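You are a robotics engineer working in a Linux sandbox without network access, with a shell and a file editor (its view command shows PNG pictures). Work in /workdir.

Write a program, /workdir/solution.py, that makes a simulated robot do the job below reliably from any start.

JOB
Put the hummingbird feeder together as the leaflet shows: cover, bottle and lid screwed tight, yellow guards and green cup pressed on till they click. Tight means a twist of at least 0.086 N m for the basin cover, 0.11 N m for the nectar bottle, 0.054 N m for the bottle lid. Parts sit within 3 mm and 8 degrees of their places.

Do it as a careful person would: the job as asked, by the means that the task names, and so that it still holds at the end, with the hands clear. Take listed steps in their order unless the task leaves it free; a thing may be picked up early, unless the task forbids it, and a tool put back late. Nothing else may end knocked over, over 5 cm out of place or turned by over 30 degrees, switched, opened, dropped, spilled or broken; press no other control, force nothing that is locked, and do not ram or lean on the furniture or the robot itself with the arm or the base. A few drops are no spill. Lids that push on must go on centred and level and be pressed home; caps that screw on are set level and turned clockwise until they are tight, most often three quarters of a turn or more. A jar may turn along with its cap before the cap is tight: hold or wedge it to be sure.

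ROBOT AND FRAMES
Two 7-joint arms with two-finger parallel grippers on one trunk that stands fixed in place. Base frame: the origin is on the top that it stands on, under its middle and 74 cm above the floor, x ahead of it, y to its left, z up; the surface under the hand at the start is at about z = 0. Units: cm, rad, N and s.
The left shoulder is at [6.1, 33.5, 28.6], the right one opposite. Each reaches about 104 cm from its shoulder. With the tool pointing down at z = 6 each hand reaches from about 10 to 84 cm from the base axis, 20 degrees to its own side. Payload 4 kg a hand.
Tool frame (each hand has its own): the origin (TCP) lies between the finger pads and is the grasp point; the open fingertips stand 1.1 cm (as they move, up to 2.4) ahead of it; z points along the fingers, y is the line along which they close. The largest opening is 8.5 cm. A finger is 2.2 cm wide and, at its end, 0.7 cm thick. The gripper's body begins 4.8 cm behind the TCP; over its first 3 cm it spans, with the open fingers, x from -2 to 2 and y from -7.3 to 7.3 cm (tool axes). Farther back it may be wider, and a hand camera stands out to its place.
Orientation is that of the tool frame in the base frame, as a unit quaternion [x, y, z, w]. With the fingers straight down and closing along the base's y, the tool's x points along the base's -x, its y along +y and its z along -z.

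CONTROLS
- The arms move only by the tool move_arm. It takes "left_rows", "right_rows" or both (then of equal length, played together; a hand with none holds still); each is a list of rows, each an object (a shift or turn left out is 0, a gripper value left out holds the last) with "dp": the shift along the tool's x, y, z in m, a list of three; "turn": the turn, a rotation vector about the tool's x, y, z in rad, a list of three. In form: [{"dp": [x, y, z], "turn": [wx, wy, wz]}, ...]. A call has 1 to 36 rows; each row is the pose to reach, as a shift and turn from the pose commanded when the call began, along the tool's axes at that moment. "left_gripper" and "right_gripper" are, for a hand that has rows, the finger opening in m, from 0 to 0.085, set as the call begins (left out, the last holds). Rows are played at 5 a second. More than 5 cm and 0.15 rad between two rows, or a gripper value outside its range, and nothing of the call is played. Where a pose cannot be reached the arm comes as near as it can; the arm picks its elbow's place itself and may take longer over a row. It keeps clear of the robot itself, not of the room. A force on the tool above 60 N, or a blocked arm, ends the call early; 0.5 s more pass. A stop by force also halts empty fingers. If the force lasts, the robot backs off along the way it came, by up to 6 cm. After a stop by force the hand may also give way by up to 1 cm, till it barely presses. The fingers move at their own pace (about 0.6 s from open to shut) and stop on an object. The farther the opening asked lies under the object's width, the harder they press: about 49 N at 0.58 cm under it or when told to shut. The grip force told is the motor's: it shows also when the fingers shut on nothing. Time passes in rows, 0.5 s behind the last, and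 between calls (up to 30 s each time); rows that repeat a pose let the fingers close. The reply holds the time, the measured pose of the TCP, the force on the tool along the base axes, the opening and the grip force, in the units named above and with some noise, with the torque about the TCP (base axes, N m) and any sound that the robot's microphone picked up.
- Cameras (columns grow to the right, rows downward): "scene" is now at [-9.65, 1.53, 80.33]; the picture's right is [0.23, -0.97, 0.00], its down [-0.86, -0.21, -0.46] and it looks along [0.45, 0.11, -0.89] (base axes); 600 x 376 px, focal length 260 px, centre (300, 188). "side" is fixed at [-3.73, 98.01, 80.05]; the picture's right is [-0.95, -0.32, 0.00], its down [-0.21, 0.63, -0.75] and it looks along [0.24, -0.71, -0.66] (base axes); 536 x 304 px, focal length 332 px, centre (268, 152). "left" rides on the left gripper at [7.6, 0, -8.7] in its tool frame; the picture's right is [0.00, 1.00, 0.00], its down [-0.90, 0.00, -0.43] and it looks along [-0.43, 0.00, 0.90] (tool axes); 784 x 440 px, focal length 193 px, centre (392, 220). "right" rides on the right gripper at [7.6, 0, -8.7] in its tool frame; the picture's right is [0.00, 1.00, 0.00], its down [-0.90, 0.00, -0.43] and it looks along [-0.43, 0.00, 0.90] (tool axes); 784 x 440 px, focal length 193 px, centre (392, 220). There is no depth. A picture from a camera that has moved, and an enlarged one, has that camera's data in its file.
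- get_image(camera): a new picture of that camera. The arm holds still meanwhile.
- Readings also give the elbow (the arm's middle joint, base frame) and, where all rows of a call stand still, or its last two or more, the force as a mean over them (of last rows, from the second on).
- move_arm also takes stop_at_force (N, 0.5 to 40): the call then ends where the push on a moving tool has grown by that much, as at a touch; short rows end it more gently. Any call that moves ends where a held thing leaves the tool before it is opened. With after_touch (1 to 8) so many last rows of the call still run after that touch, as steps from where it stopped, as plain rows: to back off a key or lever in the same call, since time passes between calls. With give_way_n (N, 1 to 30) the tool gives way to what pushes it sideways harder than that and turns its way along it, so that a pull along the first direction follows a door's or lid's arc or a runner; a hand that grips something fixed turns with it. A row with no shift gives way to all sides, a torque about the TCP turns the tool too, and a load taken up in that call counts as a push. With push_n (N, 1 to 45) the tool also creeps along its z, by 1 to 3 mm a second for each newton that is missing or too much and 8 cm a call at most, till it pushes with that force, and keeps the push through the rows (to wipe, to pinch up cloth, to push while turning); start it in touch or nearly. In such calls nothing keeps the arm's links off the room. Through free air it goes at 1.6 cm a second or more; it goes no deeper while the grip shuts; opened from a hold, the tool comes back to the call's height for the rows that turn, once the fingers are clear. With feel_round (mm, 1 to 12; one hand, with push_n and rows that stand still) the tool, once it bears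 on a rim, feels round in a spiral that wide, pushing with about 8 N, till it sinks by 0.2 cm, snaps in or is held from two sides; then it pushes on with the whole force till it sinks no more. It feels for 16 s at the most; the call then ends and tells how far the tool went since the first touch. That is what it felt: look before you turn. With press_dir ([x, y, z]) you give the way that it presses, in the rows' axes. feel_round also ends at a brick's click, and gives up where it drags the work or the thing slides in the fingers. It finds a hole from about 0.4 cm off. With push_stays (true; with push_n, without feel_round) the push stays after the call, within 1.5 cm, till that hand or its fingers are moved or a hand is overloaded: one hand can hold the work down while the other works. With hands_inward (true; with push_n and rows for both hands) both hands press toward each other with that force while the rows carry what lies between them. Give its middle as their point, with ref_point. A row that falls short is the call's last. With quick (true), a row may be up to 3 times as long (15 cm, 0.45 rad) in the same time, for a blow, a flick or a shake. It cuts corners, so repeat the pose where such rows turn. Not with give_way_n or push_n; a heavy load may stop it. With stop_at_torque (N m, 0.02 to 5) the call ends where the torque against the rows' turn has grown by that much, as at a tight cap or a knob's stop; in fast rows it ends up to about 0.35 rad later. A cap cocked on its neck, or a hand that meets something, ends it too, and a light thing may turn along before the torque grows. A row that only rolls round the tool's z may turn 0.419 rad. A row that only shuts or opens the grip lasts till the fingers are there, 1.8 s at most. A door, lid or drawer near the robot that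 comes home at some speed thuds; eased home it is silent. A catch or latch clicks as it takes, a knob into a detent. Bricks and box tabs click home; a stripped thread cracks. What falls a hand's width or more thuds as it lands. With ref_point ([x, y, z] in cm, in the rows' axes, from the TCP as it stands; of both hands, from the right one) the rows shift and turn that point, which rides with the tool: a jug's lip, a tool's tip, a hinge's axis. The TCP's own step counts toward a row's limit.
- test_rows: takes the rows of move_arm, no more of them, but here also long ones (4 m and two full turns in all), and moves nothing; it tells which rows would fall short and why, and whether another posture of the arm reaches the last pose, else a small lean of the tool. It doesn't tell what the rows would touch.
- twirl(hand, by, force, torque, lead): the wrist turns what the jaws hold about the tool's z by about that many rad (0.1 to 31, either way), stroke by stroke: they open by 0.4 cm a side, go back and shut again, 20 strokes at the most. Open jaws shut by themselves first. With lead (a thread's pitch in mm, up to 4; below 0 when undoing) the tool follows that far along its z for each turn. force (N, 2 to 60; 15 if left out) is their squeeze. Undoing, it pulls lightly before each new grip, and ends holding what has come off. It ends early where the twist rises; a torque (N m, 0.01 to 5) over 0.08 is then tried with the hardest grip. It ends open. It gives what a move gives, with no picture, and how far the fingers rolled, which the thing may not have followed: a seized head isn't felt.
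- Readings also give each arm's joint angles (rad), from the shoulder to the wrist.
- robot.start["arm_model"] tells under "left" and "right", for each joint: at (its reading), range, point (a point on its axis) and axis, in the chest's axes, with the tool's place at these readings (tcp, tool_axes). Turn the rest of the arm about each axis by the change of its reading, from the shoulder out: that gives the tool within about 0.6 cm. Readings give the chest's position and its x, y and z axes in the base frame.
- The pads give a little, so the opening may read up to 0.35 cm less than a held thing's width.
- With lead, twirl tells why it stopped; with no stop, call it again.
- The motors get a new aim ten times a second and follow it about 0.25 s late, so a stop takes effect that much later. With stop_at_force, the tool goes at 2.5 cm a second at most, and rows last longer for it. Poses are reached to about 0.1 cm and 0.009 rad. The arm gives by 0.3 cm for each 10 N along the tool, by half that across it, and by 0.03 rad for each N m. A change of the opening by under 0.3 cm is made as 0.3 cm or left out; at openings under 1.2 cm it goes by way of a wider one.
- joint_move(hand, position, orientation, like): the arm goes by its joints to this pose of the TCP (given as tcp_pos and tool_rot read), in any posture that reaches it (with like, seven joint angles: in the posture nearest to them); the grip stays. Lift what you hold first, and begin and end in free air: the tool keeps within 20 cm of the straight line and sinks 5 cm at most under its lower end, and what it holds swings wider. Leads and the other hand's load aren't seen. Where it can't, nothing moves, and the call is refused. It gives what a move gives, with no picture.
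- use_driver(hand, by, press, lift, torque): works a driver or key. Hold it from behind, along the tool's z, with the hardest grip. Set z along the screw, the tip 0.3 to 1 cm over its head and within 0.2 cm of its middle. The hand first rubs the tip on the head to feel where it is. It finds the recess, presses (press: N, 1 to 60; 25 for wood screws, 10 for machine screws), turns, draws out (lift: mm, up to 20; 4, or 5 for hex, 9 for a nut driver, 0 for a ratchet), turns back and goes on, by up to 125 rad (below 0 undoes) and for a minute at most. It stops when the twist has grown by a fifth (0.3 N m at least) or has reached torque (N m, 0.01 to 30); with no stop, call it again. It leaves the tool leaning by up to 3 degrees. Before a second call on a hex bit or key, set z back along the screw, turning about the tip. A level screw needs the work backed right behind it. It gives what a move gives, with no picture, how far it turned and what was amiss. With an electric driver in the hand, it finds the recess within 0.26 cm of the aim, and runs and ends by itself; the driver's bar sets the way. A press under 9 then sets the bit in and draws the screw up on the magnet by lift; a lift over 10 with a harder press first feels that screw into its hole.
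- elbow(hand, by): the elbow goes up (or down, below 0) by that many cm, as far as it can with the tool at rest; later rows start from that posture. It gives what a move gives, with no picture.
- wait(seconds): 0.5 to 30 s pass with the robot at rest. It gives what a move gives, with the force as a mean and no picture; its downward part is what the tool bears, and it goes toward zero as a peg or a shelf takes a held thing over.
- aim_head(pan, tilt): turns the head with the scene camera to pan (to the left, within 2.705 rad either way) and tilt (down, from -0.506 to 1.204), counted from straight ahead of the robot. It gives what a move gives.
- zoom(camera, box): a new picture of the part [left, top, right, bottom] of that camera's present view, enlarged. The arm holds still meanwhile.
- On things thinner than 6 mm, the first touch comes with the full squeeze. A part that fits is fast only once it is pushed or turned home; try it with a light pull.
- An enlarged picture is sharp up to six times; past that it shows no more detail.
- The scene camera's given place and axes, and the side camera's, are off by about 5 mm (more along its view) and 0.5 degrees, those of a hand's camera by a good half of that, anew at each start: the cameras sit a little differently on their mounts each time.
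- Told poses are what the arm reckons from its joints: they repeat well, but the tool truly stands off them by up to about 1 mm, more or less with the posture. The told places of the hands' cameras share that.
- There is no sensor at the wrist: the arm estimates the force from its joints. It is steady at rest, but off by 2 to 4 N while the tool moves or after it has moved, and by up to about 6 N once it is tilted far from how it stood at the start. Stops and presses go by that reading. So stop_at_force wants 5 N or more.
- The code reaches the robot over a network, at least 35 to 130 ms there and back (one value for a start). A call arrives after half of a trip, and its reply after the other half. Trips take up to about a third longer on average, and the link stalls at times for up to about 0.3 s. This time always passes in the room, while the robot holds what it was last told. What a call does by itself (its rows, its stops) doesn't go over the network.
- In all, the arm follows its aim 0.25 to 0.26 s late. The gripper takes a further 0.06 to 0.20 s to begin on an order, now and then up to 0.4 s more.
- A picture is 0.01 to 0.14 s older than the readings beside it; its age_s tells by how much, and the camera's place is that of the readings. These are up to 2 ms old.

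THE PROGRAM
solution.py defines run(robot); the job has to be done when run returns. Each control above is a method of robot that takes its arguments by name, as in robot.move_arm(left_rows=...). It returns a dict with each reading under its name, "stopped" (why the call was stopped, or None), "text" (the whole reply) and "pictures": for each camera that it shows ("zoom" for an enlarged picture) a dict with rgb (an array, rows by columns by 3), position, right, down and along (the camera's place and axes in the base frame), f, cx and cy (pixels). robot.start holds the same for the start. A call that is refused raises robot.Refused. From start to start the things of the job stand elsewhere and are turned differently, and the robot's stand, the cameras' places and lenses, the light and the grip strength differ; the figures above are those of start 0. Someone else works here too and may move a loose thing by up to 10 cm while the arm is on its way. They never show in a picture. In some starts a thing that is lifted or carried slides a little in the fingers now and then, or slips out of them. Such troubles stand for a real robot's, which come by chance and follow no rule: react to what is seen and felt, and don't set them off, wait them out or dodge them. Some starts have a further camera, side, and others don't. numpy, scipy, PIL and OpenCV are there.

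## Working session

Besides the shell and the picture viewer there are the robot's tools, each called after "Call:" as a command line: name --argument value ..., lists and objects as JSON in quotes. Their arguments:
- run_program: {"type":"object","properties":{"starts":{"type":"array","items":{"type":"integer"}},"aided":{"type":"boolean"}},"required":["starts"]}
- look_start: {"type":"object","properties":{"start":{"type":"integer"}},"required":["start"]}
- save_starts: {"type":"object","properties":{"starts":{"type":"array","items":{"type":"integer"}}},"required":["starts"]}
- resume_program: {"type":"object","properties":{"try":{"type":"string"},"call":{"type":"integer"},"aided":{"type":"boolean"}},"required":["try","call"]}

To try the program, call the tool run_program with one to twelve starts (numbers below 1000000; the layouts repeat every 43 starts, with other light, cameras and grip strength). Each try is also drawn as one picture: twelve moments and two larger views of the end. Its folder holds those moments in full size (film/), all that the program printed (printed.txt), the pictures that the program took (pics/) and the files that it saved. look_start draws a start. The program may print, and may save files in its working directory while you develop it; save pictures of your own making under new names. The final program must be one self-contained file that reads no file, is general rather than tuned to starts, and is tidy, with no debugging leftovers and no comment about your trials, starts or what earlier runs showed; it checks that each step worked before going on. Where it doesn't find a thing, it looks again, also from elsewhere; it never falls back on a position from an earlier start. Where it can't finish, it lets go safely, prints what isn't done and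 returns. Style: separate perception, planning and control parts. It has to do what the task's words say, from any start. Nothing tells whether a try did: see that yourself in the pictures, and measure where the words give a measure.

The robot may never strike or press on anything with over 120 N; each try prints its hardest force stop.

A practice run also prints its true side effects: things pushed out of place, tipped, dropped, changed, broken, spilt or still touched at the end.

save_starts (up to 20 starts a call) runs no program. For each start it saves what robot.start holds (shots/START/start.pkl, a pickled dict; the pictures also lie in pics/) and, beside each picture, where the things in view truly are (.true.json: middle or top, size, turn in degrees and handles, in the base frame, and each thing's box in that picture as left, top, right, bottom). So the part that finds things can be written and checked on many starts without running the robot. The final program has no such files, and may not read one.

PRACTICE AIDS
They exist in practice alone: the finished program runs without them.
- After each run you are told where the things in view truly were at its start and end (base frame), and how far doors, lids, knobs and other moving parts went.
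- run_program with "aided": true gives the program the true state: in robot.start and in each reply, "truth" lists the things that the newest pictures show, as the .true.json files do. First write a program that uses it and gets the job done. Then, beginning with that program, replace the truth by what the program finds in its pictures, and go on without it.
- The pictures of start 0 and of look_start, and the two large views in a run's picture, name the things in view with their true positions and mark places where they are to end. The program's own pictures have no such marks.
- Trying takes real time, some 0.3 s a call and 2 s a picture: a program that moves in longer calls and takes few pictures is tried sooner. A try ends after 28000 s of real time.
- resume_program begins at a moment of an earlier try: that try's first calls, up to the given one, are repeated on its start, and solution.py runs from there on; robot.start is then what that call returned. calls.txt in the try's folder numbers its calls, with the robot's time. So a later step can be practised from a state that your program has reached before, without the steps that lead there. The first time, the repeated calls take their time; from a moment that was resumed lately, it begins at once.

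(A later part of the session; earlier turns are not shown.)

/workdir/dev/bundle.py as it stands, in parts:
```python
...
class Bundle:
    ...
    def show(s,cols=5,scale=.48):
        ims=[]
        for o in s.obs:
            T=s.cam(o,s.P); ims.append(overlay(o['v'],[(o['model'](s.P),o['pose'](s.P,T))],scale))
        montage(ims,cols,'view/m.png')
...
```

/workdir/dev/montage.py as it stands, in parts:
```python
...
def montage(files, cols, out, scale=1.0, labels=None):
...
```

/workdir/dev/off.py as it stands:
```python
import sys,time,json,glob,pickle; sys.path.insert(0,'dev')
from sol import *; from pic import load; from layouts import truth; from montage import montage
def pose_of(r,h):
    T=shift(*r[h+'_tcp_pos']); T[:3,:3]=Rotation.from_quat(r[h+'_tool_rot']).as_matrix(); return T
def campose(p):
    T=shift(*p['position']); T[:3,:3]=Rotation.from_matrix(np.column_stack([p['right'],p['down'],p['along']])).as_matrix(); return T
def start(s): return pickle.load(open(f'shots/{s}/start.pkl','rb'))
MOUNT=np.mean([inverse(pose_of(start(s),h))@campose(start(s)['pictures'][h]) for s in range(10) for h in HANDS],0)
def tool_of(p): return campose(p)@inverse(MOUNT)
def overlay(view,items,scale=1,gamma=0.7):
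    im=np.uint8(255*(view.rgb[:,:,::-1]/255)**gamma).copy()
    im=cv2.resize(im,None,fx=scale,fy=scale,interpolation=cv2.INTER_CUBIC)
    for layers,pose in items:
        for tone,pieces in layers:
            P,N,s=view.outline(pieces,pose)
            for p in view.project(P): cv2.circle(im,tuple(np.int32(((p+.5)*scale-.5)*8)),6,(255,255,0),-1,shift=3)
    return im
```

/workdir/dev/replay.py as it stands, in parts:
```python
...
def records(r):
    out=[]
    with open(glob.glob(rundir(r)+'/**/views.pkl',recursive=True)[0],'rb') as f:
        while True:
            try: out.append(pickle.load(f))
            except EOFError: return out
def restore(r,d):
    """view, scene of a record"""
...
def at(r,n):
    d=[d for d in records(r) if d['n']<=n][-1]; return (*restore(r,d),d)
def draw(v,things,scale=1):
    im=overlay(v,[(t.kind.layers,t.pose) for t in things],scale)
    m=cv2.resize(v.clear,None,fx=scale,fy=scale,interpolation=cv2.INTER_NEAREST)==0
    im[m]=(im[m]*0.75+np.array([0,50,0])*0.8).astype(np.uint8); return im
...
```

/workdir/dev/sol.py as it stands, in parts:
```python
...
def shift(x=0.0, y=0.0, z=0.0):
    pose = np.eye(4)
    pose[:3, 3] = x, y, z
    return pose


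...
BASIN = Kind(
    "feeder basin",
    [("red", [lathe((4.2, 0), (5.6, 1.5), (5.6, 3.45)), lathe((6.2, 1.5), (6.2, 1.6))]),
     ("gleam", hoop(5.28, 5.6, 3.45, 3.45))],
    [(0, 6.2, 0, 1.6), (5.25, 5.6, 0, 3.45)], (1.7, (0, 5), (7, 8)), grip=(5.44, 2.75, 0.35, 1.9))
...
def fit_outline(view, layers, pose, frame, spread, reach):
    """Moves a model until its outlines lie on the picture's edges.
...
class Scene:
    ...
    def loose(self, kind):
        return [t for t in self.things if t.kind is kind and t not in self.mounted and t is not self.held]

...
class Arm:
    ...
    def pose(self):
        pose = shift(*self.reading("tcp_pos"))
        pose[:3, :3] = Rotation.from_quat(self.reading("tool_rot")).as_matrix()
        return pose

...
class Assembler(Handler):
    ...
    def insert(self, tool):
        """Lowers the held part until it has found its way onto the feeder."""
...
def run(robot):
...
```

```bash
cd /workdir && sed -i 's|^def rundir(r):.*|def rundir(r):\n    r,_,s=str(r).partition("_"); return glob.glob("runs/%03d_start%s"%(int(r),s or "*"))[0]|' dev/replay.py && cat > dev/show.sh <<'E'
#!/bin/bash
# show.sh run[_start] from to [width] : log lines of calls from..to
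r=${1%_*}; s='*'; [[ $1 == *_* ]] && s=${1#*_}
f=$(ls -d /workdir/runs/$(printf %03d $r)_start$s | head -1)/printed.txt
awk -v a=$2 -v b=$3 '{ if ($1 ~ /^[0-9]+$/) n=$1; if (n>=a && n<=b && NF) print }' $f | sed -E 's/  +/ /g; s/stopped in row/stop r/; s/the commanded pose is now the measured one//; s/\(left hand\)|\(right hand\)//; s/^ ?([0-9]+) [0-9.]+ /\1 /; s/'"'"'//g; s/stop_at_force/saf/; s/stop_at_torque/sat/; s/, /,/g; s/ q3,7 [-0-9.]+ [-0-9.]+//' | cut -c1-${4:-200}
E
dev/show.sh 50_1 0 46 130; dev/show.sh 50_5 23 31 130; python3 - <<'E'
import sys; sys.path.insert(0,'dev')
from replay import *
ims=[]
for r,n in (('50_1',24),('50_1',25),('50_5',30),('50_5',31)):
    v,sc,d=at(r,n); ims.append(cv2.resize(draw(v,sc.things),(784,440)))
    b=sc.loose(BASIN)[0]; f=fit_outline(v,BASIN.layers,b.pose,shift(*b.middle),(5,5,0,0,0,0),0.6); print(f.pose[:2,3],f.seen,f.support)
montage(ims,2,'view/m.png',1.0)
E
```

```text
1 < fit_pads [-0.2 -0.09 0.58] 
2 < fit_pads [-0.4 0.08 0.43] 
3 . l J [36.95,39.58,33.71] F [-3.7,1.0,2.3] Tz 0.06 w 8.51 g 0.0 
4 . l J [42.74,32.91,76.08] F [-4.0,0.9,0.2] Tz -0.09 w 8.51 g 0.0 
5 . r J [32.72,-7.88,76.13] F [-0.5,1.1,-1.4] Tz -0.34 w 8.51 g 0.0 
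5 > search
22 < find_leaflet P([45.41 50.9 0. ] y-7) (11.9s cpu)
22 < seek 
 cover [18.61 28.19] z0.00 y72 t0.0 s0.75 TRUE [20.5,72.0] y7.0 t0 z[0.0,2.9]
 ring [29.79 47.69] z0.00 y41 t0.0 s1.00 TRUE [30.0,46.5] y177.0 t0 z[0.0,1.0]
 lid [31.25 1.46] z0.00 y0 t0.0 s1.00 TRUE [31.4,0.6] y-135.0 t0 z[0.0,2.4]
 moat [52.27 -2.89] z1.88 y0 t81.0 s1.00 TRUE [52.3,-3.9] y-120.0 t81 z[-1.1,6.0]
 block [42.99 16.93] z0.00 y96 t0.0 s0.94 
 ring [42.98 16.9 ] z1.30 y0 t0.0 s0.98 TRUE [43.1,15.9] y-85.0 t0 z[1.3,1.7]
 flower [35.3 21.82] z0.00 y15 t0.0 s0.97 TRUE [35.6,20.8] y-107.0 t0 z[0.0,0.8]
 flower [34.39 32.4 ] z0.00 y49 t0.0 s0.95 TRUE [34.7,31.3] y170.0 t0 z[0.0,0.8]
 guard [ 34.63 -23.51] z0.00 y0 t0.0 s1.00 TRUE [34.7,-24.5] y-31.0 t0 z[0.0,1.4]
 guard [ 35.4 -14.69] z0.00 y0 t0.0 s1.00 TRUE [35.5,-15.6] y68.0 t0 z[0.0,1.4]
 guard [16.78 16.57] z0.00 y0 t0.0 s1.00 TRUE [17.0,15.7] y-97.0 t0 z[0.0,1.4]
 guard [33.88 15.97] z0.00 y0 t0.0 s1.00 TRUE [34.1,15.0] y42.0 t0 z[0.0,1.4] (3.3s cpu)
22 < seek 
 flower [63.97 29.05] z0.00 y-2 t0.0 s0.88 TRUE [34.7,31.3] y170.0 t0 z[0.0,0.8]
 flower [66.92 51.04] z0.00 y52 t0.0 s0.76 TRUE [34.7,31.3] y170.0 t0 z[0.0,0.8] (1.0s cpu)
22 < seek 
 basin [20.66 69.73] z0.00 y0 t0.0 s0.93 TRUE [18.5,26.9] y-90.0 t0 z[0.0,3.4]
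 bottle [ 26.02 -15.91] z2.60 y113 t90.0 s0.95 TRUE [25.9,-15.4] y157.0 t90 z[0.0,5.2] 
22 < clear_basin None 
22 > visit basin [20.66 69.73] z0.00 y0 t0.0 s0.93 TRUE [18.5,26.9] y-90.0 t0 z[0.0,3.4]
23 . l J [25.84,66.68,11.69] F [-1.2,1.8,-0.1] Tz 0.02 w 8.51 g 0.0 
23 > confirm basin [20.66 69.73] z0.00 y0 t0.0 s0.93 TRUE [18.5,26.9] y-90.0 t0 z[0.0,3.4]
24 < update [] missing [] 
25 < update 
 ring [29.86 46.46] z0.00 y42 t0.0 s1.00 TRUE [30.0,46.5] y177.0 t0 z[0.0,1.0] missing [] 
25 !! TROUBLE confirm the feeder basin is not where it was
25 > search
26 . l J [42.69,32.86,76.09] F [-3.5,3.4,-1.0] Tz -0.41 w 8.51 g 0.1 
43 < seek 
 basin [20.67 69.73] z0.00 y0 t0.0 s0.95 TRUE [18.5,26.9] y-90.0 t0 z[0.0,3.4] 
43 < clear_basin None 
43 > visit basin [20.67 69.73] z0.00 y0 t0.0 s0.95 TRUE [18.5,26.9] y-90.0 t0 z[0.0,3.4]
44 . l J [25.85,66.7,11.74] F [-2.7,2.3,0.0] Tz 0.06 w 8.51 g 0.1 
44 > confirm basin [20.67 69.73] z0.00 y0 t0.0 s0.95 TRUE [18.5,26.9] y-90.0 t0 z[0.0,3.4]
45 < update [] missing [] 
46 < update [] missing [] 
46 !! TROUBLE confirm the feeder basin is not where it was
46 > search
23 < find_leaflet P([53.92 38.46 0. ] y-2) (12.1s cpu)
23 < seek 
 cover [36.35 22.13] z0.00 y64 t0.0 s0.78 TRUE [32.9,67.2] y29.0 t0 z[0.0,2.9]
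 ring [37.79 46.31] z0.00 y73 t0.0 s1.00 TRUE [36.4,45.2] y117.0 t0 z[0.0,1.0]
 lid [18.34 18.64] z0.00 y0 t0.0 s1.00 TRUE [17.2,17.9] y-62.0 t0 z[0.0,2.4]
 bottle [ 48.43 -12.86] z2.60 y32 t90.0 s0.94 TRUE [47.1,-13.6] y22.0 t90 z[0.0,5.2]
 block [40.96 3.15] z0.00 y85 t0.0 s0.98 
 ring [40.93 3.14] z1.30 y0 t0.0 s0.92 TRUE [39.6,2.4] y-95.0 t0 z[1.3,1.7]
 flower [29.17 0.34] z0.00 y5 t0.0 s1.00 TRUE [28.0,-0.4] y-55.0 t0 z[0.0,0.8]
 flower [19.72 0.27] z-0.00 y8 t0.0 s1.00 TRUE [18.6,-0.4] y-172.0 t0 z[0.0,0.8]
 flower [32.08 7.1 ] z0.00 y36 t0.0 s0.98 TRUE [30.9,6.3] y-83.0 t0 z[0.0,0.8]
 guard [ 39.01 -27.81] z0.00 y0 t0.0 s1.00 TRUE [37.7,-28.5] y166.0 t0 z[0.0,1.4]
 guard [14.44 -1.91] z0.00 y0 t0.0 s1.00 TRUE [13.3,-2.6] y31.0 t0 z[0.0,1.4]
 guard [25.36 7.66] z0.00 y0 t0.0 s1.00 TRUE [24.1,7.0] y103.0 t0 z[0.0,1.4]
 guard [14.86 31. ] z0.00 y0 t0.0 s1.00 TRUE [13.7,30.2] y51.0 t0 z[0.0,1.4] (3.3s cpu)
23 < seek 
 basin [32.89 67.7 ] z0.00 y0 t0.0 s0.90 TRUE [34.4,21.0] y149.0 t0 z[0.0,3.4] 
23 < seek 
 flower [ 19.65 -23.18] z0.00 y1 t0.0 s0.99 TRUE [19.2,-23.6] y61.0 t0 z[0.0,0.8] 
28 < seek 
 moat [ 7.64 -7.63] z1.88 y83 t81.0 s0.98 TRUE [7.0,-8.8] y-146.0 t81 z[-0.9,5.8] 
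28 < clear_basin None 
28 > visit basin [32.89 67.7 ] z0.00 y0 t0.0 s0.90 TRUE [34.4,21.0] y149.0 t0 z[0.0,3.4]
29 . l J [35.88,62.52,11.71] F [1.2,1.6,1.4] Tz 0.05 w 8.52 g 0.0 
29 > confirm basin [32.89 67.7 ] z0.00 y0 t0.0 s0.90 TRUE [34.4,21.0] y149.0 t0 z[0.0,3.4]
30 < update [] missing [] 
31 < update 
 ring [36.6 45.27] z0.00 y73 t0.0 s1.00 TRUE [36.4,45.2] y117.0 t0 z[0.0,1.0] missing [] 
31 !! TROUBLE confirm the feeder basin is not where it was
31 > search
[20.61902717 70.39445518] [1. 1.] [0.03658537 0.05769231]
[20.60901275 70.86813577] [1. 1.] [0.07954545 0.12101911]
[33.0490546  67.57302776] [1. 1.] [0.30769231 0.21202532]
[33.03771033 67.56196321] [1. 1.] [0.34146341 0.26666667]
```

View /workdir/view/m.png

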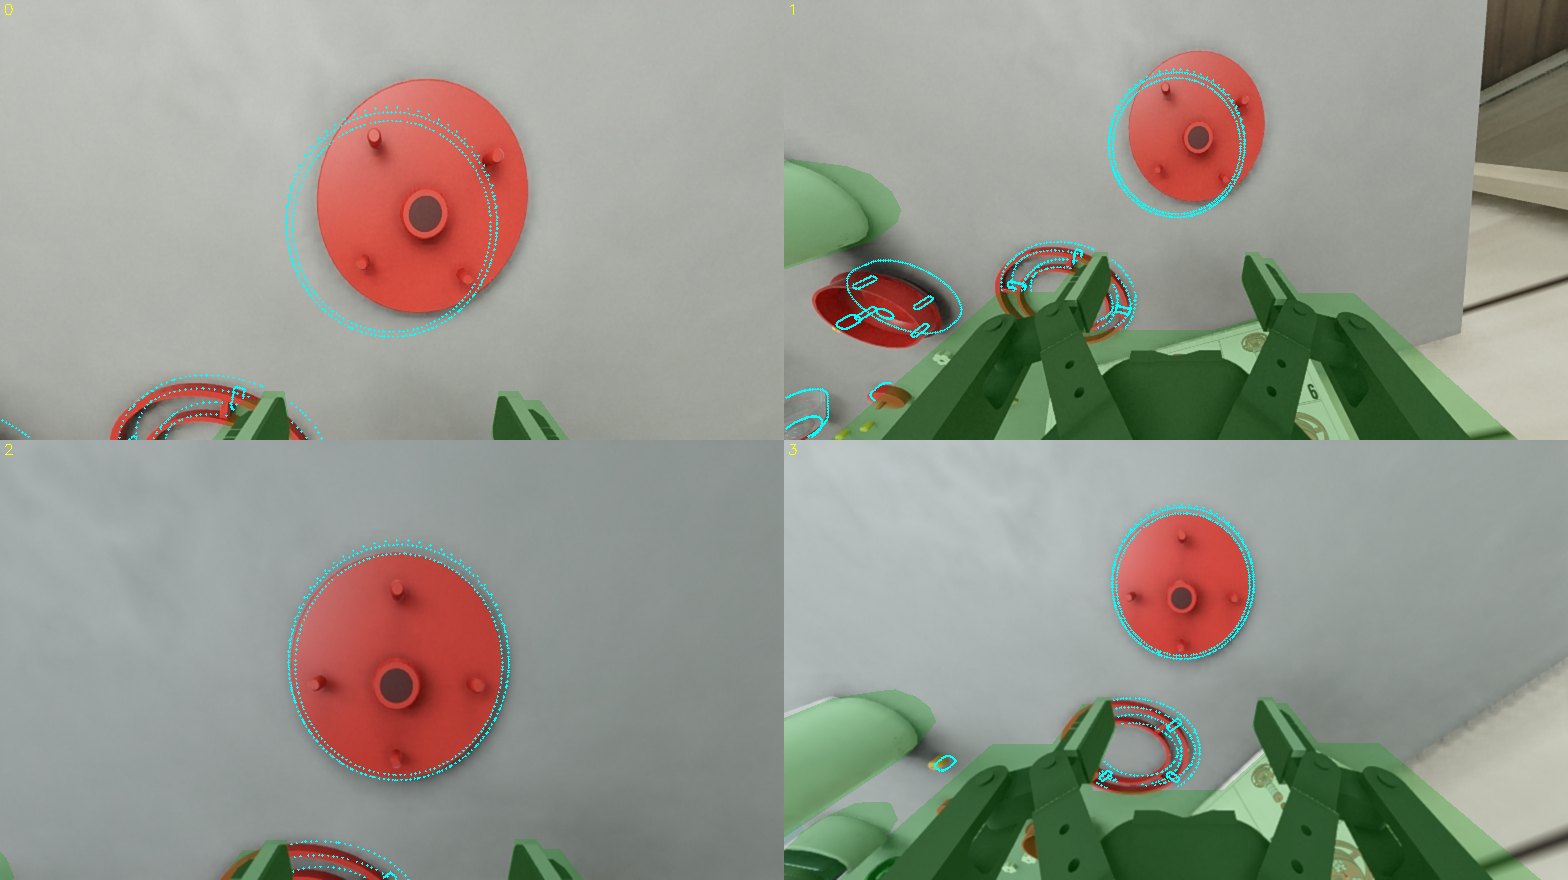

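```bash
cd /workdir && python3 - <<'E'
import sys; sys.path.insert(0,'dev')
from replay import *
R=records('50_1'); sc=restore('50_1',R[4])[1]; ims=[]
for d in R[:4]:
    v,_=restore('50_1',d); im=draw(v,sc.things); ims.append(cv2.resize(im,(980,int(980*im.shape[0]/im.shape[1])),interpolation=cv2.INTER_AREA))
montage(ims,2,'view/m.png',1.0)
E
dev/show.sh 50_3 22 87 150 | grep -vE '^[0-9]+ \. [lr] (J|[0-9]+r (\[|\{grip))' | grep -vE '^ (flower|guard|lid|moat|block|bottle)'
```

```text
23 < find_leaflet P([ 73.61 -24.22 0. ] y-90) (11.4s cpu)
23 < seek 
 cover [95.79 -8.15] z0.00 y86 t0.0 s1.00 TRUE [95.7,-7.9] y-94.0 t0 z[0.0,2.9]
 ring [76.71 9.89] z0.00 y32 t0.0 s0.92 TRUE [76.6,10.1] y-103.0 t0 z[0.0,1.0]
 basin [51.62 1.23] z0.00 y0 t0.0 s1.00 TRUE [51.8,1.4] y178.0 t0 z[0.0,3.4]
 ring [39.96 -7.06] z1.30 y0 t0.0 s0.84 TRUE [40.1,-6.9] y-173.0 t0 z[1.3,1.7]
23 < seek 
23 < seek 
23 < clear_basin None 
23 > visit basin [51.62 1.23] z0.00 y0 t0.0 s1.00 TRUE [51.8,1.4] y178.0 t0 z[0.0,3.4]
24 > confirm basin [51.62 1.23] z0.00 y0 t0.0 s1.00 TRUE [51.8,1.4] y178.0 t0 z[0.0,3.4]
25 < update 
 basin [51.89 1.46] z0.00 y0 t0.0 s1.00 TRUE [51.8,1.4] y178.0 t0 z[0.0,3.4]
25 > mount perch ring
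25 > fetch ring [76.71 9.89] z0.00 y32 t0.0 s0.92 TRUE [76.6,10.1] y-103.0 t0 z[0.0,1.0]
25 < next_move Move(left c0.4 lean0 goal None) 
28 > confirm ring [76.71 9.89] z0.00 y32 t0.0 s0.92 TRUE [76.6,10.1] y-103.0 t0 z[0.0,1.0]
29 < update 
 ring [76.73 10.07] z0.00 y32 t0.0 s0.92 TRUE [76.6,10.1] y-103.0 t0 z[0.0,1.0] missing [] 
29 < next_move Move(left c0.0 lean0 goal None) 
29 > close_on ring [76.73 10.07] z0.00 y32 t0.0 s0.92 TRUE [76.6,10.1] y-103.0 t0 z[0.0,1.0] P([-7.26 4.19 2.59] y-120)
31 . l 9r {saf: 12} [68.36,9.76,4.21] F [0.8,-0.6,3.1] Tz -0.07 w 1.57 g 0.1 
32 . l 5r {saf: 10} [68.39,9.87,2.55] F [-0.5,0.1,2.3] Tz -0.12 w 1.57 g 0.1 
34 > line_up
36 > sight_feeder
37 < track_feeder True basin [51.77 1.42] z0.00 y0 t0.0 s1.00 TRUE [51.8,1.4] y178.0 t0 z[0.0,3.4] best 0.95 
37 < fit_held ring [56.93 6.53] z4.97 y-14 t0.2 s0.75 TRUE [57.0,6.5] y-149.0 t0 z[4.8,6.0] in tool [-0.11 -8.33 2.56] was [ 0.04 -8.32 2.6 ] rot [ 0.
37 < line_up P([45.8 7.24 2.56] y-135) 
37 > insert P([45.8 7.24 2.56] y-135)
43 . l 12r {saf: 6} [45.78,7.28,4.2] F [-1.3,0.0,3.1] Tz -0.03 w 0.64 g 39.8 
45 > inspect ring [51.75 1.46] z1.60 y-14 t0.0 s0.92 TRUE [51.8,1.4] y-149.0 t0 z[1.6,2.6]
46 < track_feeder True basin [51.79 1.4 ] z0.00 y0 t0.0 s1.00 TRUE [51.8,1.4] y178.0 t0 z[0.0,3.4] best 0.82 
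46 < inspect None ring [51.79 1.4 ] z1.60 y-14 t0.0 s0.92 TRUE [51.8,1.4] y-149.0 t0 z[1.6,2.6] 
46 > mount basin cover
46 > fetch cover [95.79 -8.15] z0.00 y86 t0.0 s1.00 TRUE [95.7,-7.9] y-94.0 t0 z[0.0,2.9]
46 < next_move Move(right c4.2 lean45 goal [ 40. -24. 0.]) 
49 > confirm cover [95.79 -8.15] z0.00 y86 t0.0 s1.00 TRUE [95.7,-7.9] y-94.0 t0 z[0.0,2.9]
50 < update 
 cover [95.74 -7.93] z0.00 y86 t0.0 s1.00 TRUE [95.7,-7.9] y-94.0 t0 z[0.0,2.9] missing [] 
50 < next_move Move(right c3.7 lean45 goal [ 40. -24. 0.]) 
50 > close_on cover [95.74 -7.93] z0.00 y86 t0.0 s1.00 TRUE [95.7,-7.9] y-94.0 t0 z[0.0,2.9] P([-0. 1.05 3.78] y-90)
52 . r 10r {saf: 12} [94.09,-7.83,5.5] F [0.3,0.4,-0.4] Tz -0.25 w 3.39 g 0.0 
53 . r 5r {saf: 10} [94.68,-7.87,3.71] F [0.2,0.2,-0.3] Tz -0.06 w 3.39 g 0.4 
55 > set_down P([ 40. -24. 0.] y0)
59 < fit_held cover [ 40.01 -21.99] z5.13 y1 t0.9 s0.93 TRUE [40.0,-22.0] y-180.0 t0 z[5.0,8.0] in tool [-1.78 0.01 3.4 ] was [-1.92 -0. 3.4 ] rot [ 0
59 < update [] missing [] 
61 . r 11r {saf: 8.0} [39.99,-22.9,3.71] F [0.4,0.5,4.9] Tz 0.11 w 2.59 g 35.9 
63 > confirm cover [ 40. -24.] z0.00 y0 t0.0 s1.00 TRUE [39.9,-24.0] y179.0 t0 z[0.0,2.9]
64 < update 
 cover [ 39.95 -24. ] z0.00 y-1 t0.0 s1.00 TRUE [39.9,-24.0] y179.0 t0 z[0.0,2.9] missing [] 
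64 < next_move Move(right c0.2 lean0 goal None) 
65 > confirm cover [ 39.95 -24. ] z0.00 y-1 t0.0 s1.00 TRUE [39.9,-24.0] y179.0 t0 z[0.0,2.9]
66 < update 
 cover [ 39.98 -24.02] z0.00 y-1 t0.0 s1.00 TRUE [39.9,-24.0] y179.0 t0 z[0.0,2.9] missing [] 
66 < next_move Move(right c0.0 lean0 goal None) 
66 > close_on cover [ 39.98 -24.02] z0.00 y-1 t0.0 s1.00 TRUE [39.9,-24.0] y179.0 t0 z[0.0,2.9] P([-0. 0. 3.84] y-105)
68 . r 9r {saf: 12} [40.0,-23.98,5.44] F [-0.9,0.7,-0.7] Tz 0.29 w 3.46 g 0.0 
69 . r 5r {saf: 10} [39.98,-23.99,3.89] F [-0.7,0.2,-1.2] Tz 0.14 w 3.46 g 0.0 
71 > line_up
73 > sight_feeder
74 < track_feeder True basin [51.88 1.48] z0.00 y0 t0.0 s1.00 TRUE [51.8,1.4] y178.0 t0 z[0.0,3.4] best 0.73 
74 < fit_held cover [51.78 -7.19] z4.84 y-165 t1.9 s0.56 TRUE [51.7,-7.6] y11.0 t0 z[4.1,7.1] in tool [ 0.49 -0.03 3.92] was [0.05 0.01 3.88] rot [ 0.
74 < line_up P([51.9 0.99 3.92] y90) 
74 > insert P([51.9 0.99 3.92] y90)
79 . r 4r {saf: 6} [51.86,0.99,7.67] F [-0.4,-1.1,0.4] Tz 0.08 w 2.56 g 35.9 stop r 3 : the force on the tool changed by as much as was asked; the com
80 . r 4r {saf: 6} [51.86,1.0,7.68] F [0.6,-0.7,-0.8] Tz 0.18 w 2.56 g 35.5 stop r 4 : the force on the tool changed by as much as was asked; the comm
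81 . r 4r {push_n: 9,feel_round: 3} [51.64,1.41,7.16] F [-1.7,4.2,3.9] Tz 0.09 w 2.56 g 36.1 the right tool went since the first touch: [-0.23,0.4,-0.
82 . r 3r {push_n: 3} [51.65,1.28,7.2] F [-1.0,2.2,1.4] Tz 0.02 w 2.56 g 36.4 
83 !! TROUBLE insert the basin cover doesnt find its way onto the feeder
83 > mount basin cover
83 > line_up
85 > sight_feeder
86 < track_feeder False basin [51.88 1.48] z0.00 y0 t0.0 s1.00 TRUE [51.9,-7.9] y-173.0 t0 z[1.7,5.2] best 0.08 
87 < track_feeder False basin [51.88 1.48] z0.00 y0 t0.0 s1.00 TRUE [51.9,-7.9] y-173.0 t0 z[1.7,5.2] best 0.18 
87 !! TROUBLE sight_feeder the feeder is not where it was
87 > put_away
87 > set_down P([ 40. -24. 0.] y0)
```

View /workdir/view/m.png

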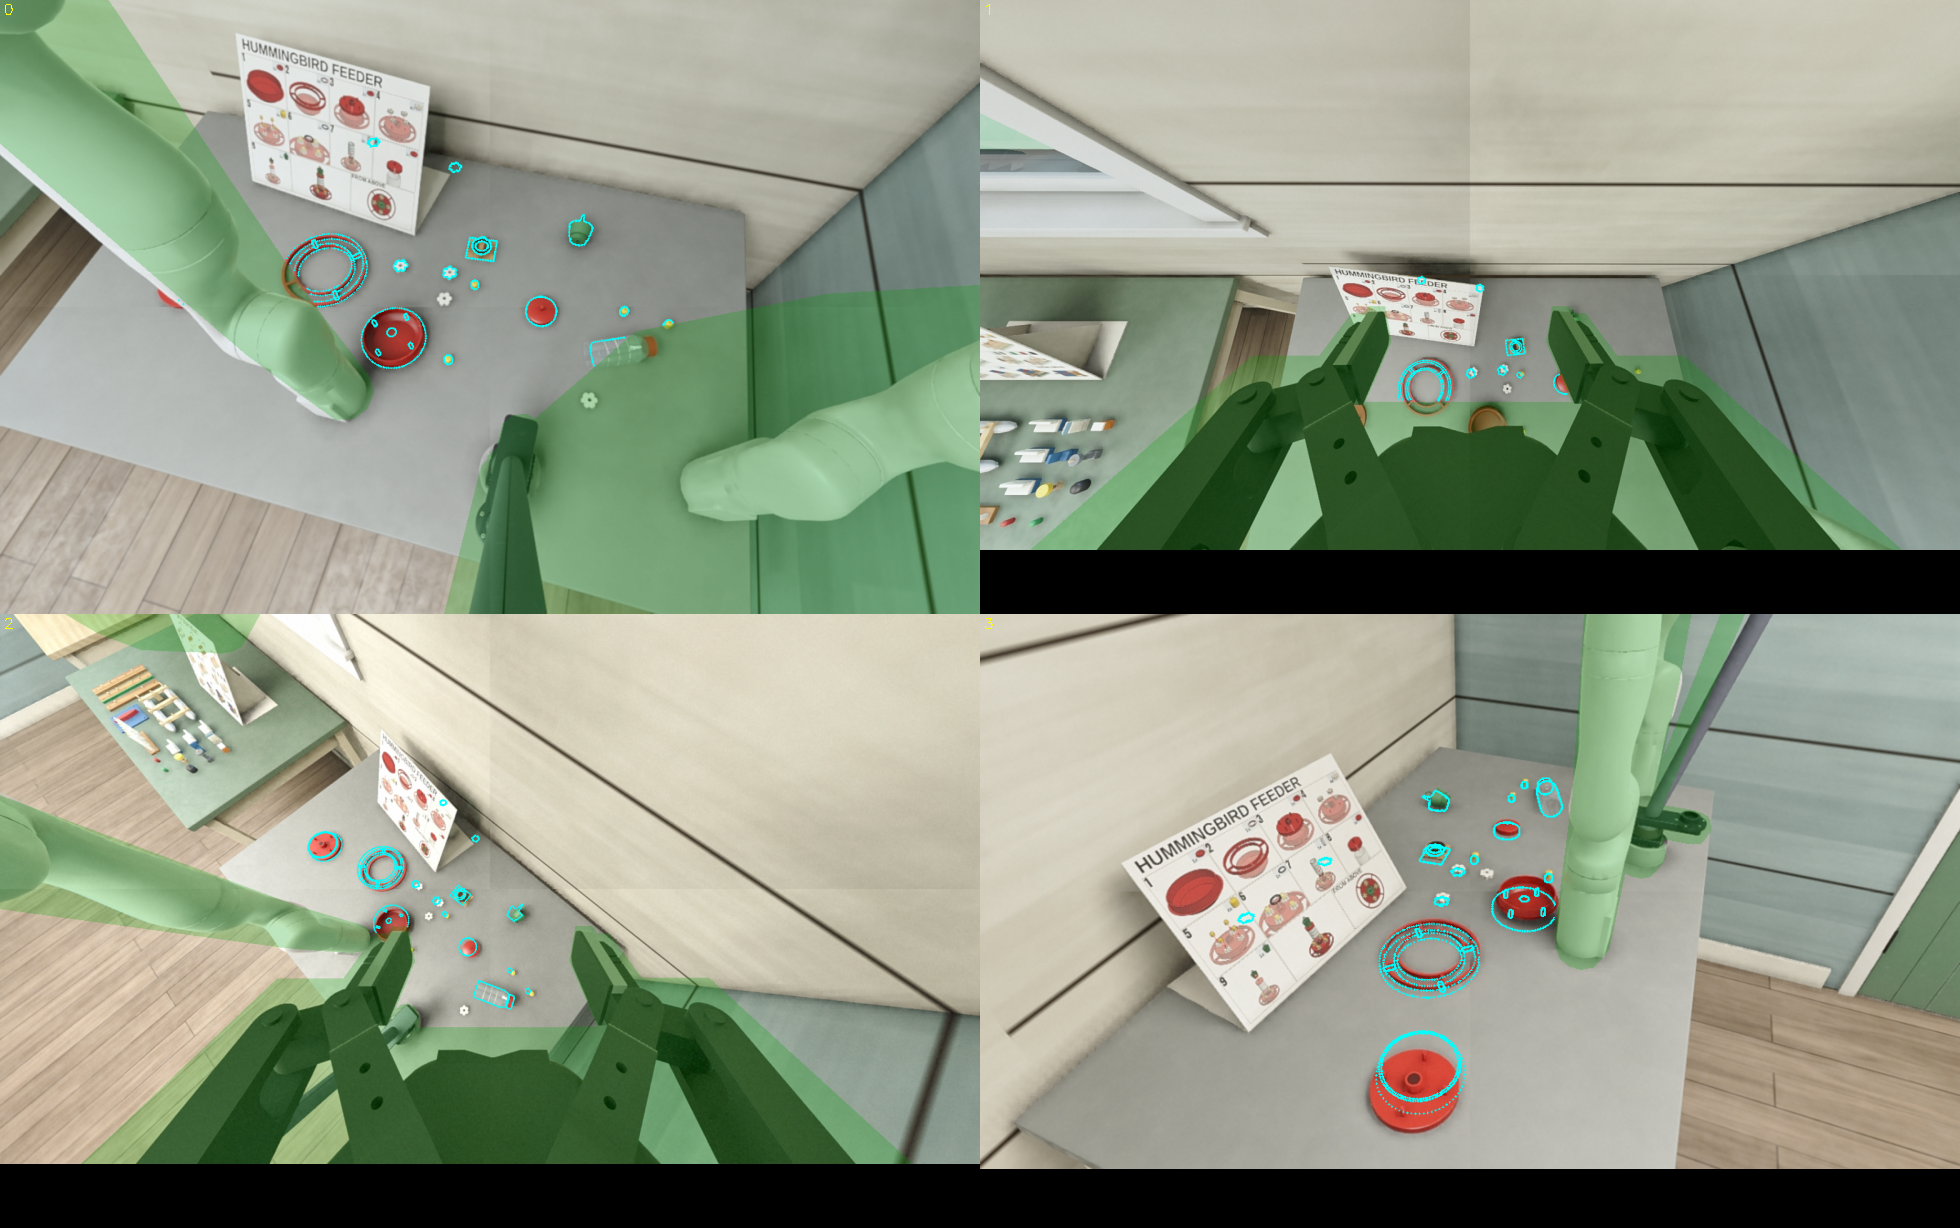

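```bash
cd /workdir && dev/show.sh 50_8 190 209 170 | grep -vE '^[0-9]+ \. [lr] (J|[0-9]+r (\[|\{grip))'; dev/show.sh 50_22 121 127 200;  dev/show.sh 50_22 345 383 150 | grep -vE '^ (flower|guard|lid|moat|block)'; dev/show.sh 50_34 83 89 200
```

```text
194 . l 10r {saf: 6} [40.12,28.9,7.06] F [-1.7,-1.5,2.2] Tz 0.02 w 2.67 g 29.6 stop r 8 : the force on the tool changed by as much as was asked; the commanded pose now li
195 . l 5r {saf: 6} [40.13,28.89,7.06] F [-2.3,-0.3,1.5] Tz 0.04 w 2.67 g 29.4 stop r 3 : the force on the tool changed by as much as was asked; the commanded pose now li
196 . l 4r {push_n: 9,feel_round: 4} [40.19,28.93,6.97] F [0.3,-2.8,8.8] Tz 0.17 w 2.73 g 29.8 the left tool went since the first touch: [0.04,0.03,-0.06]
197 . l 3r {push_n: 3} [40.06,28.95,7.03] F [0.4,-3.4,2.9] Tz 0.15 w 2.73 g 29.5 
198 !! TROUBLE insert the port flower doesnt find its way onto the feeder
198 > mount port flower
198 > line_up
199 > sight_feeder
200 < track_feeder True cover [35.84 30.1 ] z2.58 y-14 t0.0 s1.00 TRUE [35.8,30.1] y76.0 t0 z[2.6,5.5] best 0.94 
200 < fit_held flower [42.17 27.86] z6.81 y152 t0.4 s0.71 TRUE [42.0,27.9] y91.0 t6 z[6.7,7.9] in tool [-0.26 0.04 2.45] was [-0.12 0.03 2.45] rot [-0. 0.01 0.02] 
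200 < line_up P([39.86 29.09 2.45] y152) 
200 > insert P([39.86 29.09 2.45] y152)
204 . l 10r {saf: 6} [39.86,29.1,7.05] F [1.7,-2.0,2.5] Tz 0.11 w 2.73 g 29.8 stop r 8 : the force on the tool changed by as much as was asked; the commanded pose now lie
205 . l 5r {saf: 6} [39.91,29.07,7.04] F [-1.0,-1.2,1.3] Tz 0.08 w 2.73 g 29.7 stop r 4 : the force on the tool changed by as much as was asked; the commanded pose now li
206 . l 4r {push_n: 9,feel_round: 4} [39.94,28.95,6.93] F [-0.2,-4.3,6.8] Tz 0.11 w 2.73 g 30.1 the left tool went since the first touch: [-0.05,-0.11,-0.09]
207 . l 3r {push_n: 3} [39.82,28.97,6.93] F [0.2,-2.1,4.4] Tz 0.15 w 2.73 g 29.5 
208 !! TROUBLE insert the port flower doesnt find its way onto the feeder
208 > put_away
208 > set_down P([52. 28. 0.] y0)
121 . r 6r {gripper: 0.0182} [16.64,3.98,2.54] F [0.1,-0.7,0.5] Tz 0.03 w 2.67 g 51.0 
122 . r 5r [16.61,3.96,8.48] F [0.7,0.1,0.4] Tz -0.15 w 2.67 g 50.8 
122 > line_up
123 . r J [22.42,13.26,9.42] F [-1.0,-0.4,1.2] Tz -0.12 w 1.55 g 0.1 stopped : the held thing left the tool; 
123 > lose
124 . r 3r {gripper: 0.0357} [22.43,13.24,9.39] F [-1.3,-0.3,1.4] Tz -0.07 w 3.6 g 0.1 
125 < update 
 guard [27.18 22.56] z0.00 y0 t0.0 s1.00 TRUE [27.1,22.5] y72.0 t0 z[0.0,1.4] missing [port flower] 
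125 !! TROUBLE lose the port flower slipped out of the fingers
125 > mount port flower
125 > fetch flower [41.71 13.75] z0.00 y-0 t0.0 s1.00 TRUE [42.0,13.9] y-120.0 t0 z[0.0,0.8]
125 < next_move Move(right c0.2 lean0 goal None) 
126 . r J [22.49,13.16,12.49] F [0.7,-0.3,-0.3] Tz -0.04 w 3.6 g 0.1 
127 . r J [41.75,13.77,8.49] F [0.3,-1.7,0.8] Tz -0.01 w 3.6 g 0.1 
127 > confirm flower [41.71 13.75] z0.00 y-0 t0.0 s1.00 TRUE [42.0,13.9] y-120.0 t0 z[0.0,0.8]
345 . l 3r {gripper: 0.0652} [28.54,9.94,10.72] F [2.2,0.6,-1.1] Tz 0.14 w 6.55 g 0.1 
346 . l J [27.86,-26.39,9.77] F [1.1,1.2,-1.0] Tz 0.23 w 6.55 g 0.1 
346 > confirm bottle [ 26.44 -22.2 ] z2.60 y-71 t90.0 s1.00 TRUE [26.9,-29.0] y30.0 t90 z[-1.0,6.2]
347 < update [] missing [] 
348 < update [] missing [] 
348 !! TROUBLE confirm the nectar bottle is not where it was
348 > mount nectar bottle
348 > search
349 . l J [42.59,32.89,76.11] F [2.7,1.1,0.0] Tz 0.06 w 6.55 g 0.1 
366 < seek 
 bottle [ 27.09 -29.05] z2.60 y-60 t90.0 s0.78 TRUE [26.9,-29.0] y30.0 t90 z[-1.0,6.2] 
366 > fetch bottle [ 27.09 -29.05] z2.60 y-60 t90.0 s0.78 TRUE [26.9,-29.0] y30.0 t90 z[-1.0,6.2]
366 < next_move Move(right c4.8 lean75 goal [ 28. -26. 0.]) 
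367 . r 4r {gripper: 0.0652} [32.79,-7.91,76.08] F [1.0,-0.7,1.9] Tz -0.02 w 6.55 g 0.1 
368 . r J [29.38,-32.72,12.83] F [0.3,0.2,1.2] Tz -0.05 w 6.55 g 0.0 the right forearm leant on something,up to 19 N
369 . r J [29.31,-32.73,11.99] F [0.2,0.2,1.3] Tz 0.05 w 6.55 g 0.0 the right forearm leant on something,up to 22 N | stops so far: 1 | stopped : the 
369 !! TROUBLE fetch the right arm was held up
369 > mount nectar bottle
369 > fetch bottle [ 27.09 -29.05] z2.60 y-60 t90.0 s0.78 TRUE [26.9,-29.0] y30.0 t90 z[-1.0,6.2]
369 < next_move Move(right c3.9 lean75 goal [ 28. -26. 0.]) 
370 . r 1r [29.27,-32.72,11.5] F [-0.1,-1.2,-0.1] Tz -0.3 w 6.55 g 0.2 the right forearm leant on something,up to 20 N | stops so far: 2 | stop r 1 : 
370 !! TROUBLE fetch the right arm was held up
370 > mount nectar bottle
370 > fetch bottle [ 27.09 -29.05] z2.60 y-60 t90.0 s0.78 TRUE [26.9,-29.0] y30.0 t90 z[-1.0,6.2]
370 < next_move Move(right c3.9 lean75 goal [ 28. -26. 0.]) 
371 . r 1r [29.33,-32.75,10.24] F [1.4,-0.1,0.1] Tz -0.13 w 6.55 g 0.1 the right forearm leant on something,up to 33 N | stops so far: 3 | stop r 1 : 
371 > confirm bottle [ 27.09 -29.05] z2.60 y-60 t90.0 s0.78 TRUE [26.9,-29.0] y30.0 t90 z[-1.0,6.2]
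372 < update 
 bottle [ 26.93 -28.94] z2.60 y-61 t90.0 s0.78 TRUE [26.9,-29.0] y30.0 t90 z[-1.0,6.2] missing [] 
372 < next_move Move(right c3.9 lean75 goal [ 24. -28. 0.]) 
372 > close_on bottle [ 26.93 -28.94] z2.60 y-61 t90.0 s0.78 TRUE [26.9,-29.0] y30.0 t90 z[-1.0,6.2] P([-0.17 -0. 9.75] y-180)
373 . r 1r [29.12,-32.73,9.79] F [1.5,1.2,0.0] Tz -0.07 w 6.55 g 0.0 the right forearm leant on something,up to 18 N | stops so far: 3
374 . r 11r {saf: 12} [29.35,-31.57,8.94] F [0.6,-1.7,0.1] Tz -0.15 w 6.55 g 0.1 the right upper arm leant on something,up to 66 N | hardest press of 
375 . r 10r {saf: 12} [29.42,-30.66,7.87] F [1.0,-0.1,0.6] Tz -0.02 w 6.55 g 0.1 the right upper arm leant on something,up to 85 N | hardest press of 
376 . r 8r {saf: 12} [29.38,-29.77,7.24] F [0.1,-0.2,1.3] Tz -0.05 w 6.55 g 0.0 the right upper arm leant on something,up to 55 N | hardest press of b
377 . r 13r {saf: 10} [29.35,-28.93,6.5] F [0.6,-0.5,0.2] Tz -0.03 w 6.55 g 0.0 the right upper arm leant on something,up to 62 N | hardest press of b
378 . r 13r {saf: 10} [29.35,-29.39,5.99] F [1.3,-0.3,0.1] Tz -0.1 w 6.55 g 0.0 the right upper arm leant on something,up to 51 N | hardest press of b
379 . r 11r {saf: 10} [29.41,-29.39,5.96] F [0.6,0.1,-0.4] Tz -0.06 w 6.55 g 0.1 the right upper arm leant on something,up to 64 N | hardest press of 
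380 . r 3r [29.22,-29.42,6.18] F [0.3,-0.7,0.7] Tz -0.12 w 6.55 g 0.2 the right upper arm leant on something,up to 48 N | hardest press of base,trunk 
380 !! TROUBLE close_on the fingers met something on the way to the nectar bottle
380 > mount nectar bottle
380 > fetch bottle [ 26.93 -28.94] z2.60 y-61 t90.0 s0.78 TRUE [28.3,-28.2] y30.0 t90 z[-0.8,6.0]
380 < next_move Move(right c4.0 lean75 goal [ 24. -28. 0.]) 
381 . r J [29.1,-28.48,6.67] F [0.7,-0.6,-0.4] Tz -0.18 w 6.55 g 0.1 the right upper arm leant on something,up to 55 N | hardest press of base,trunk o
381 !! TROUBLE fetch the right arm was held up
381 > mount nectar bottle
381 > fetch bottle [ 26.93 -28.94] z2.60 y-61 t90.0 s0.78 TRUE [28.3,-28.2] y30.0 t90 z[-0.8,6.0]
381 < next_move Move(right c4.0 lean75 goal [ 24. -28. 0.]) 
382 . r J [29.06,-29.63,8.57] F [0.8,-0.7,-0.1] Tz 0.0 w 6.55 g 0.1 the right upper arm leant on something,up to 41 N | hardest press of base,trunk or
382 !! TROUBLE fetch the right arm was held up
Not done: nectar bottle,bottle lid,ant moat; the right arm was held up.
383 . r J [32.75,-7.92,76.11] F [1.4,-0.7,1.7] Tz -0.09 w 6.55 g 0.1 hardest press of base,trunk or arm so far: 83 N | stops so far: 12
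TROUBLES [125 the port flower slipped out of the fingers,348 the nectar bottle is not where it was,369 the right arm was held up,370 the right arm was
END calls 383 t 619.7 mounted 12
83 . l 6r {gripper: 0.0182} [32.91,27.47,2.44] F [1.6,2.4,0.0] Tz -0.03 w 2.67 g 46.1 
84 . l 6r [32.88,27.46,8.52] F [-1.2,2.0,-3.8] Tz -0.06 w 2.67 g 46.0 
84 > line_up
85 . l J [34.74,32.5,8.72] F [-1.4,1.4,-1.9] Tz -0.05 w 1.55 g 0.1 stopped : the held thing left the tool; 
85 > lose
86 . l 3r {gripper: 0.0357} [34.78,32.49,8.73] F [-0.6,1.9,-2.0] Tz -0.11 w 3.55 g 0.0 
87 < update 
 flower [33.71 32.28] z0.00 y24 t0.0 s0.98 TRUE [33.7,32.4] y-36.0 t0 z[0.0,0.8] missing [] 
87 !! TROUBLE lose the port flower slipped out of the fingers
87 > mount port flower
87 > fetch flower [33.71 32.28] z0.00 y24 t0.0 s0.98 TRUE [33.7,32.4] y-36.0 t0 z[0.0,0.8]
87 < next_move Move(left c1.6 lean0 goal None) 
88 . l 1r [33.72,32.2,8.44] F [1.0,2.2,-1.5] Tz -0.1 w 3.55 g 0.0 
88 > confirm flower [33.71 32.28] z0.00 y24 t0.0 s0.98 TRUE [33.7,32.4] y-36.0 t0 z[0.0,0.8]
89 < update 
 flower [33.7 32.3] z0.00 y23 t0.0 s0.98 TRUE [33.7,32.4] y-36.0 t0 z[0.0,0.8] missing [] 
89 < next_move Move(left c1.6 lean0 goal None) 
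89 > close_on flower [33.7 32.3] z0.00 y23 t0.0 s0.98 TRUE [33.7,32.4] y-36.0 t0 z[0.0,0.8] P([0. 0. 2.48] y-120)
```

```bash
cd /workdir && python3 - <<'E'
import sys; sys.path.insert(0,'dev')
from replay import *
ims=[]
for r,n in (('50_8',191),('50_8',200),('50_22',347),('50_22',348),('50_3',74),('50_22',379)):
    v,sc,d=at(r,n); im=draw(v,sc.things); ims.append(cv2.resize(im,(784,440)))
montage(ims,2,'view/m.png',1.0)
E
```

```text
(no output)
```

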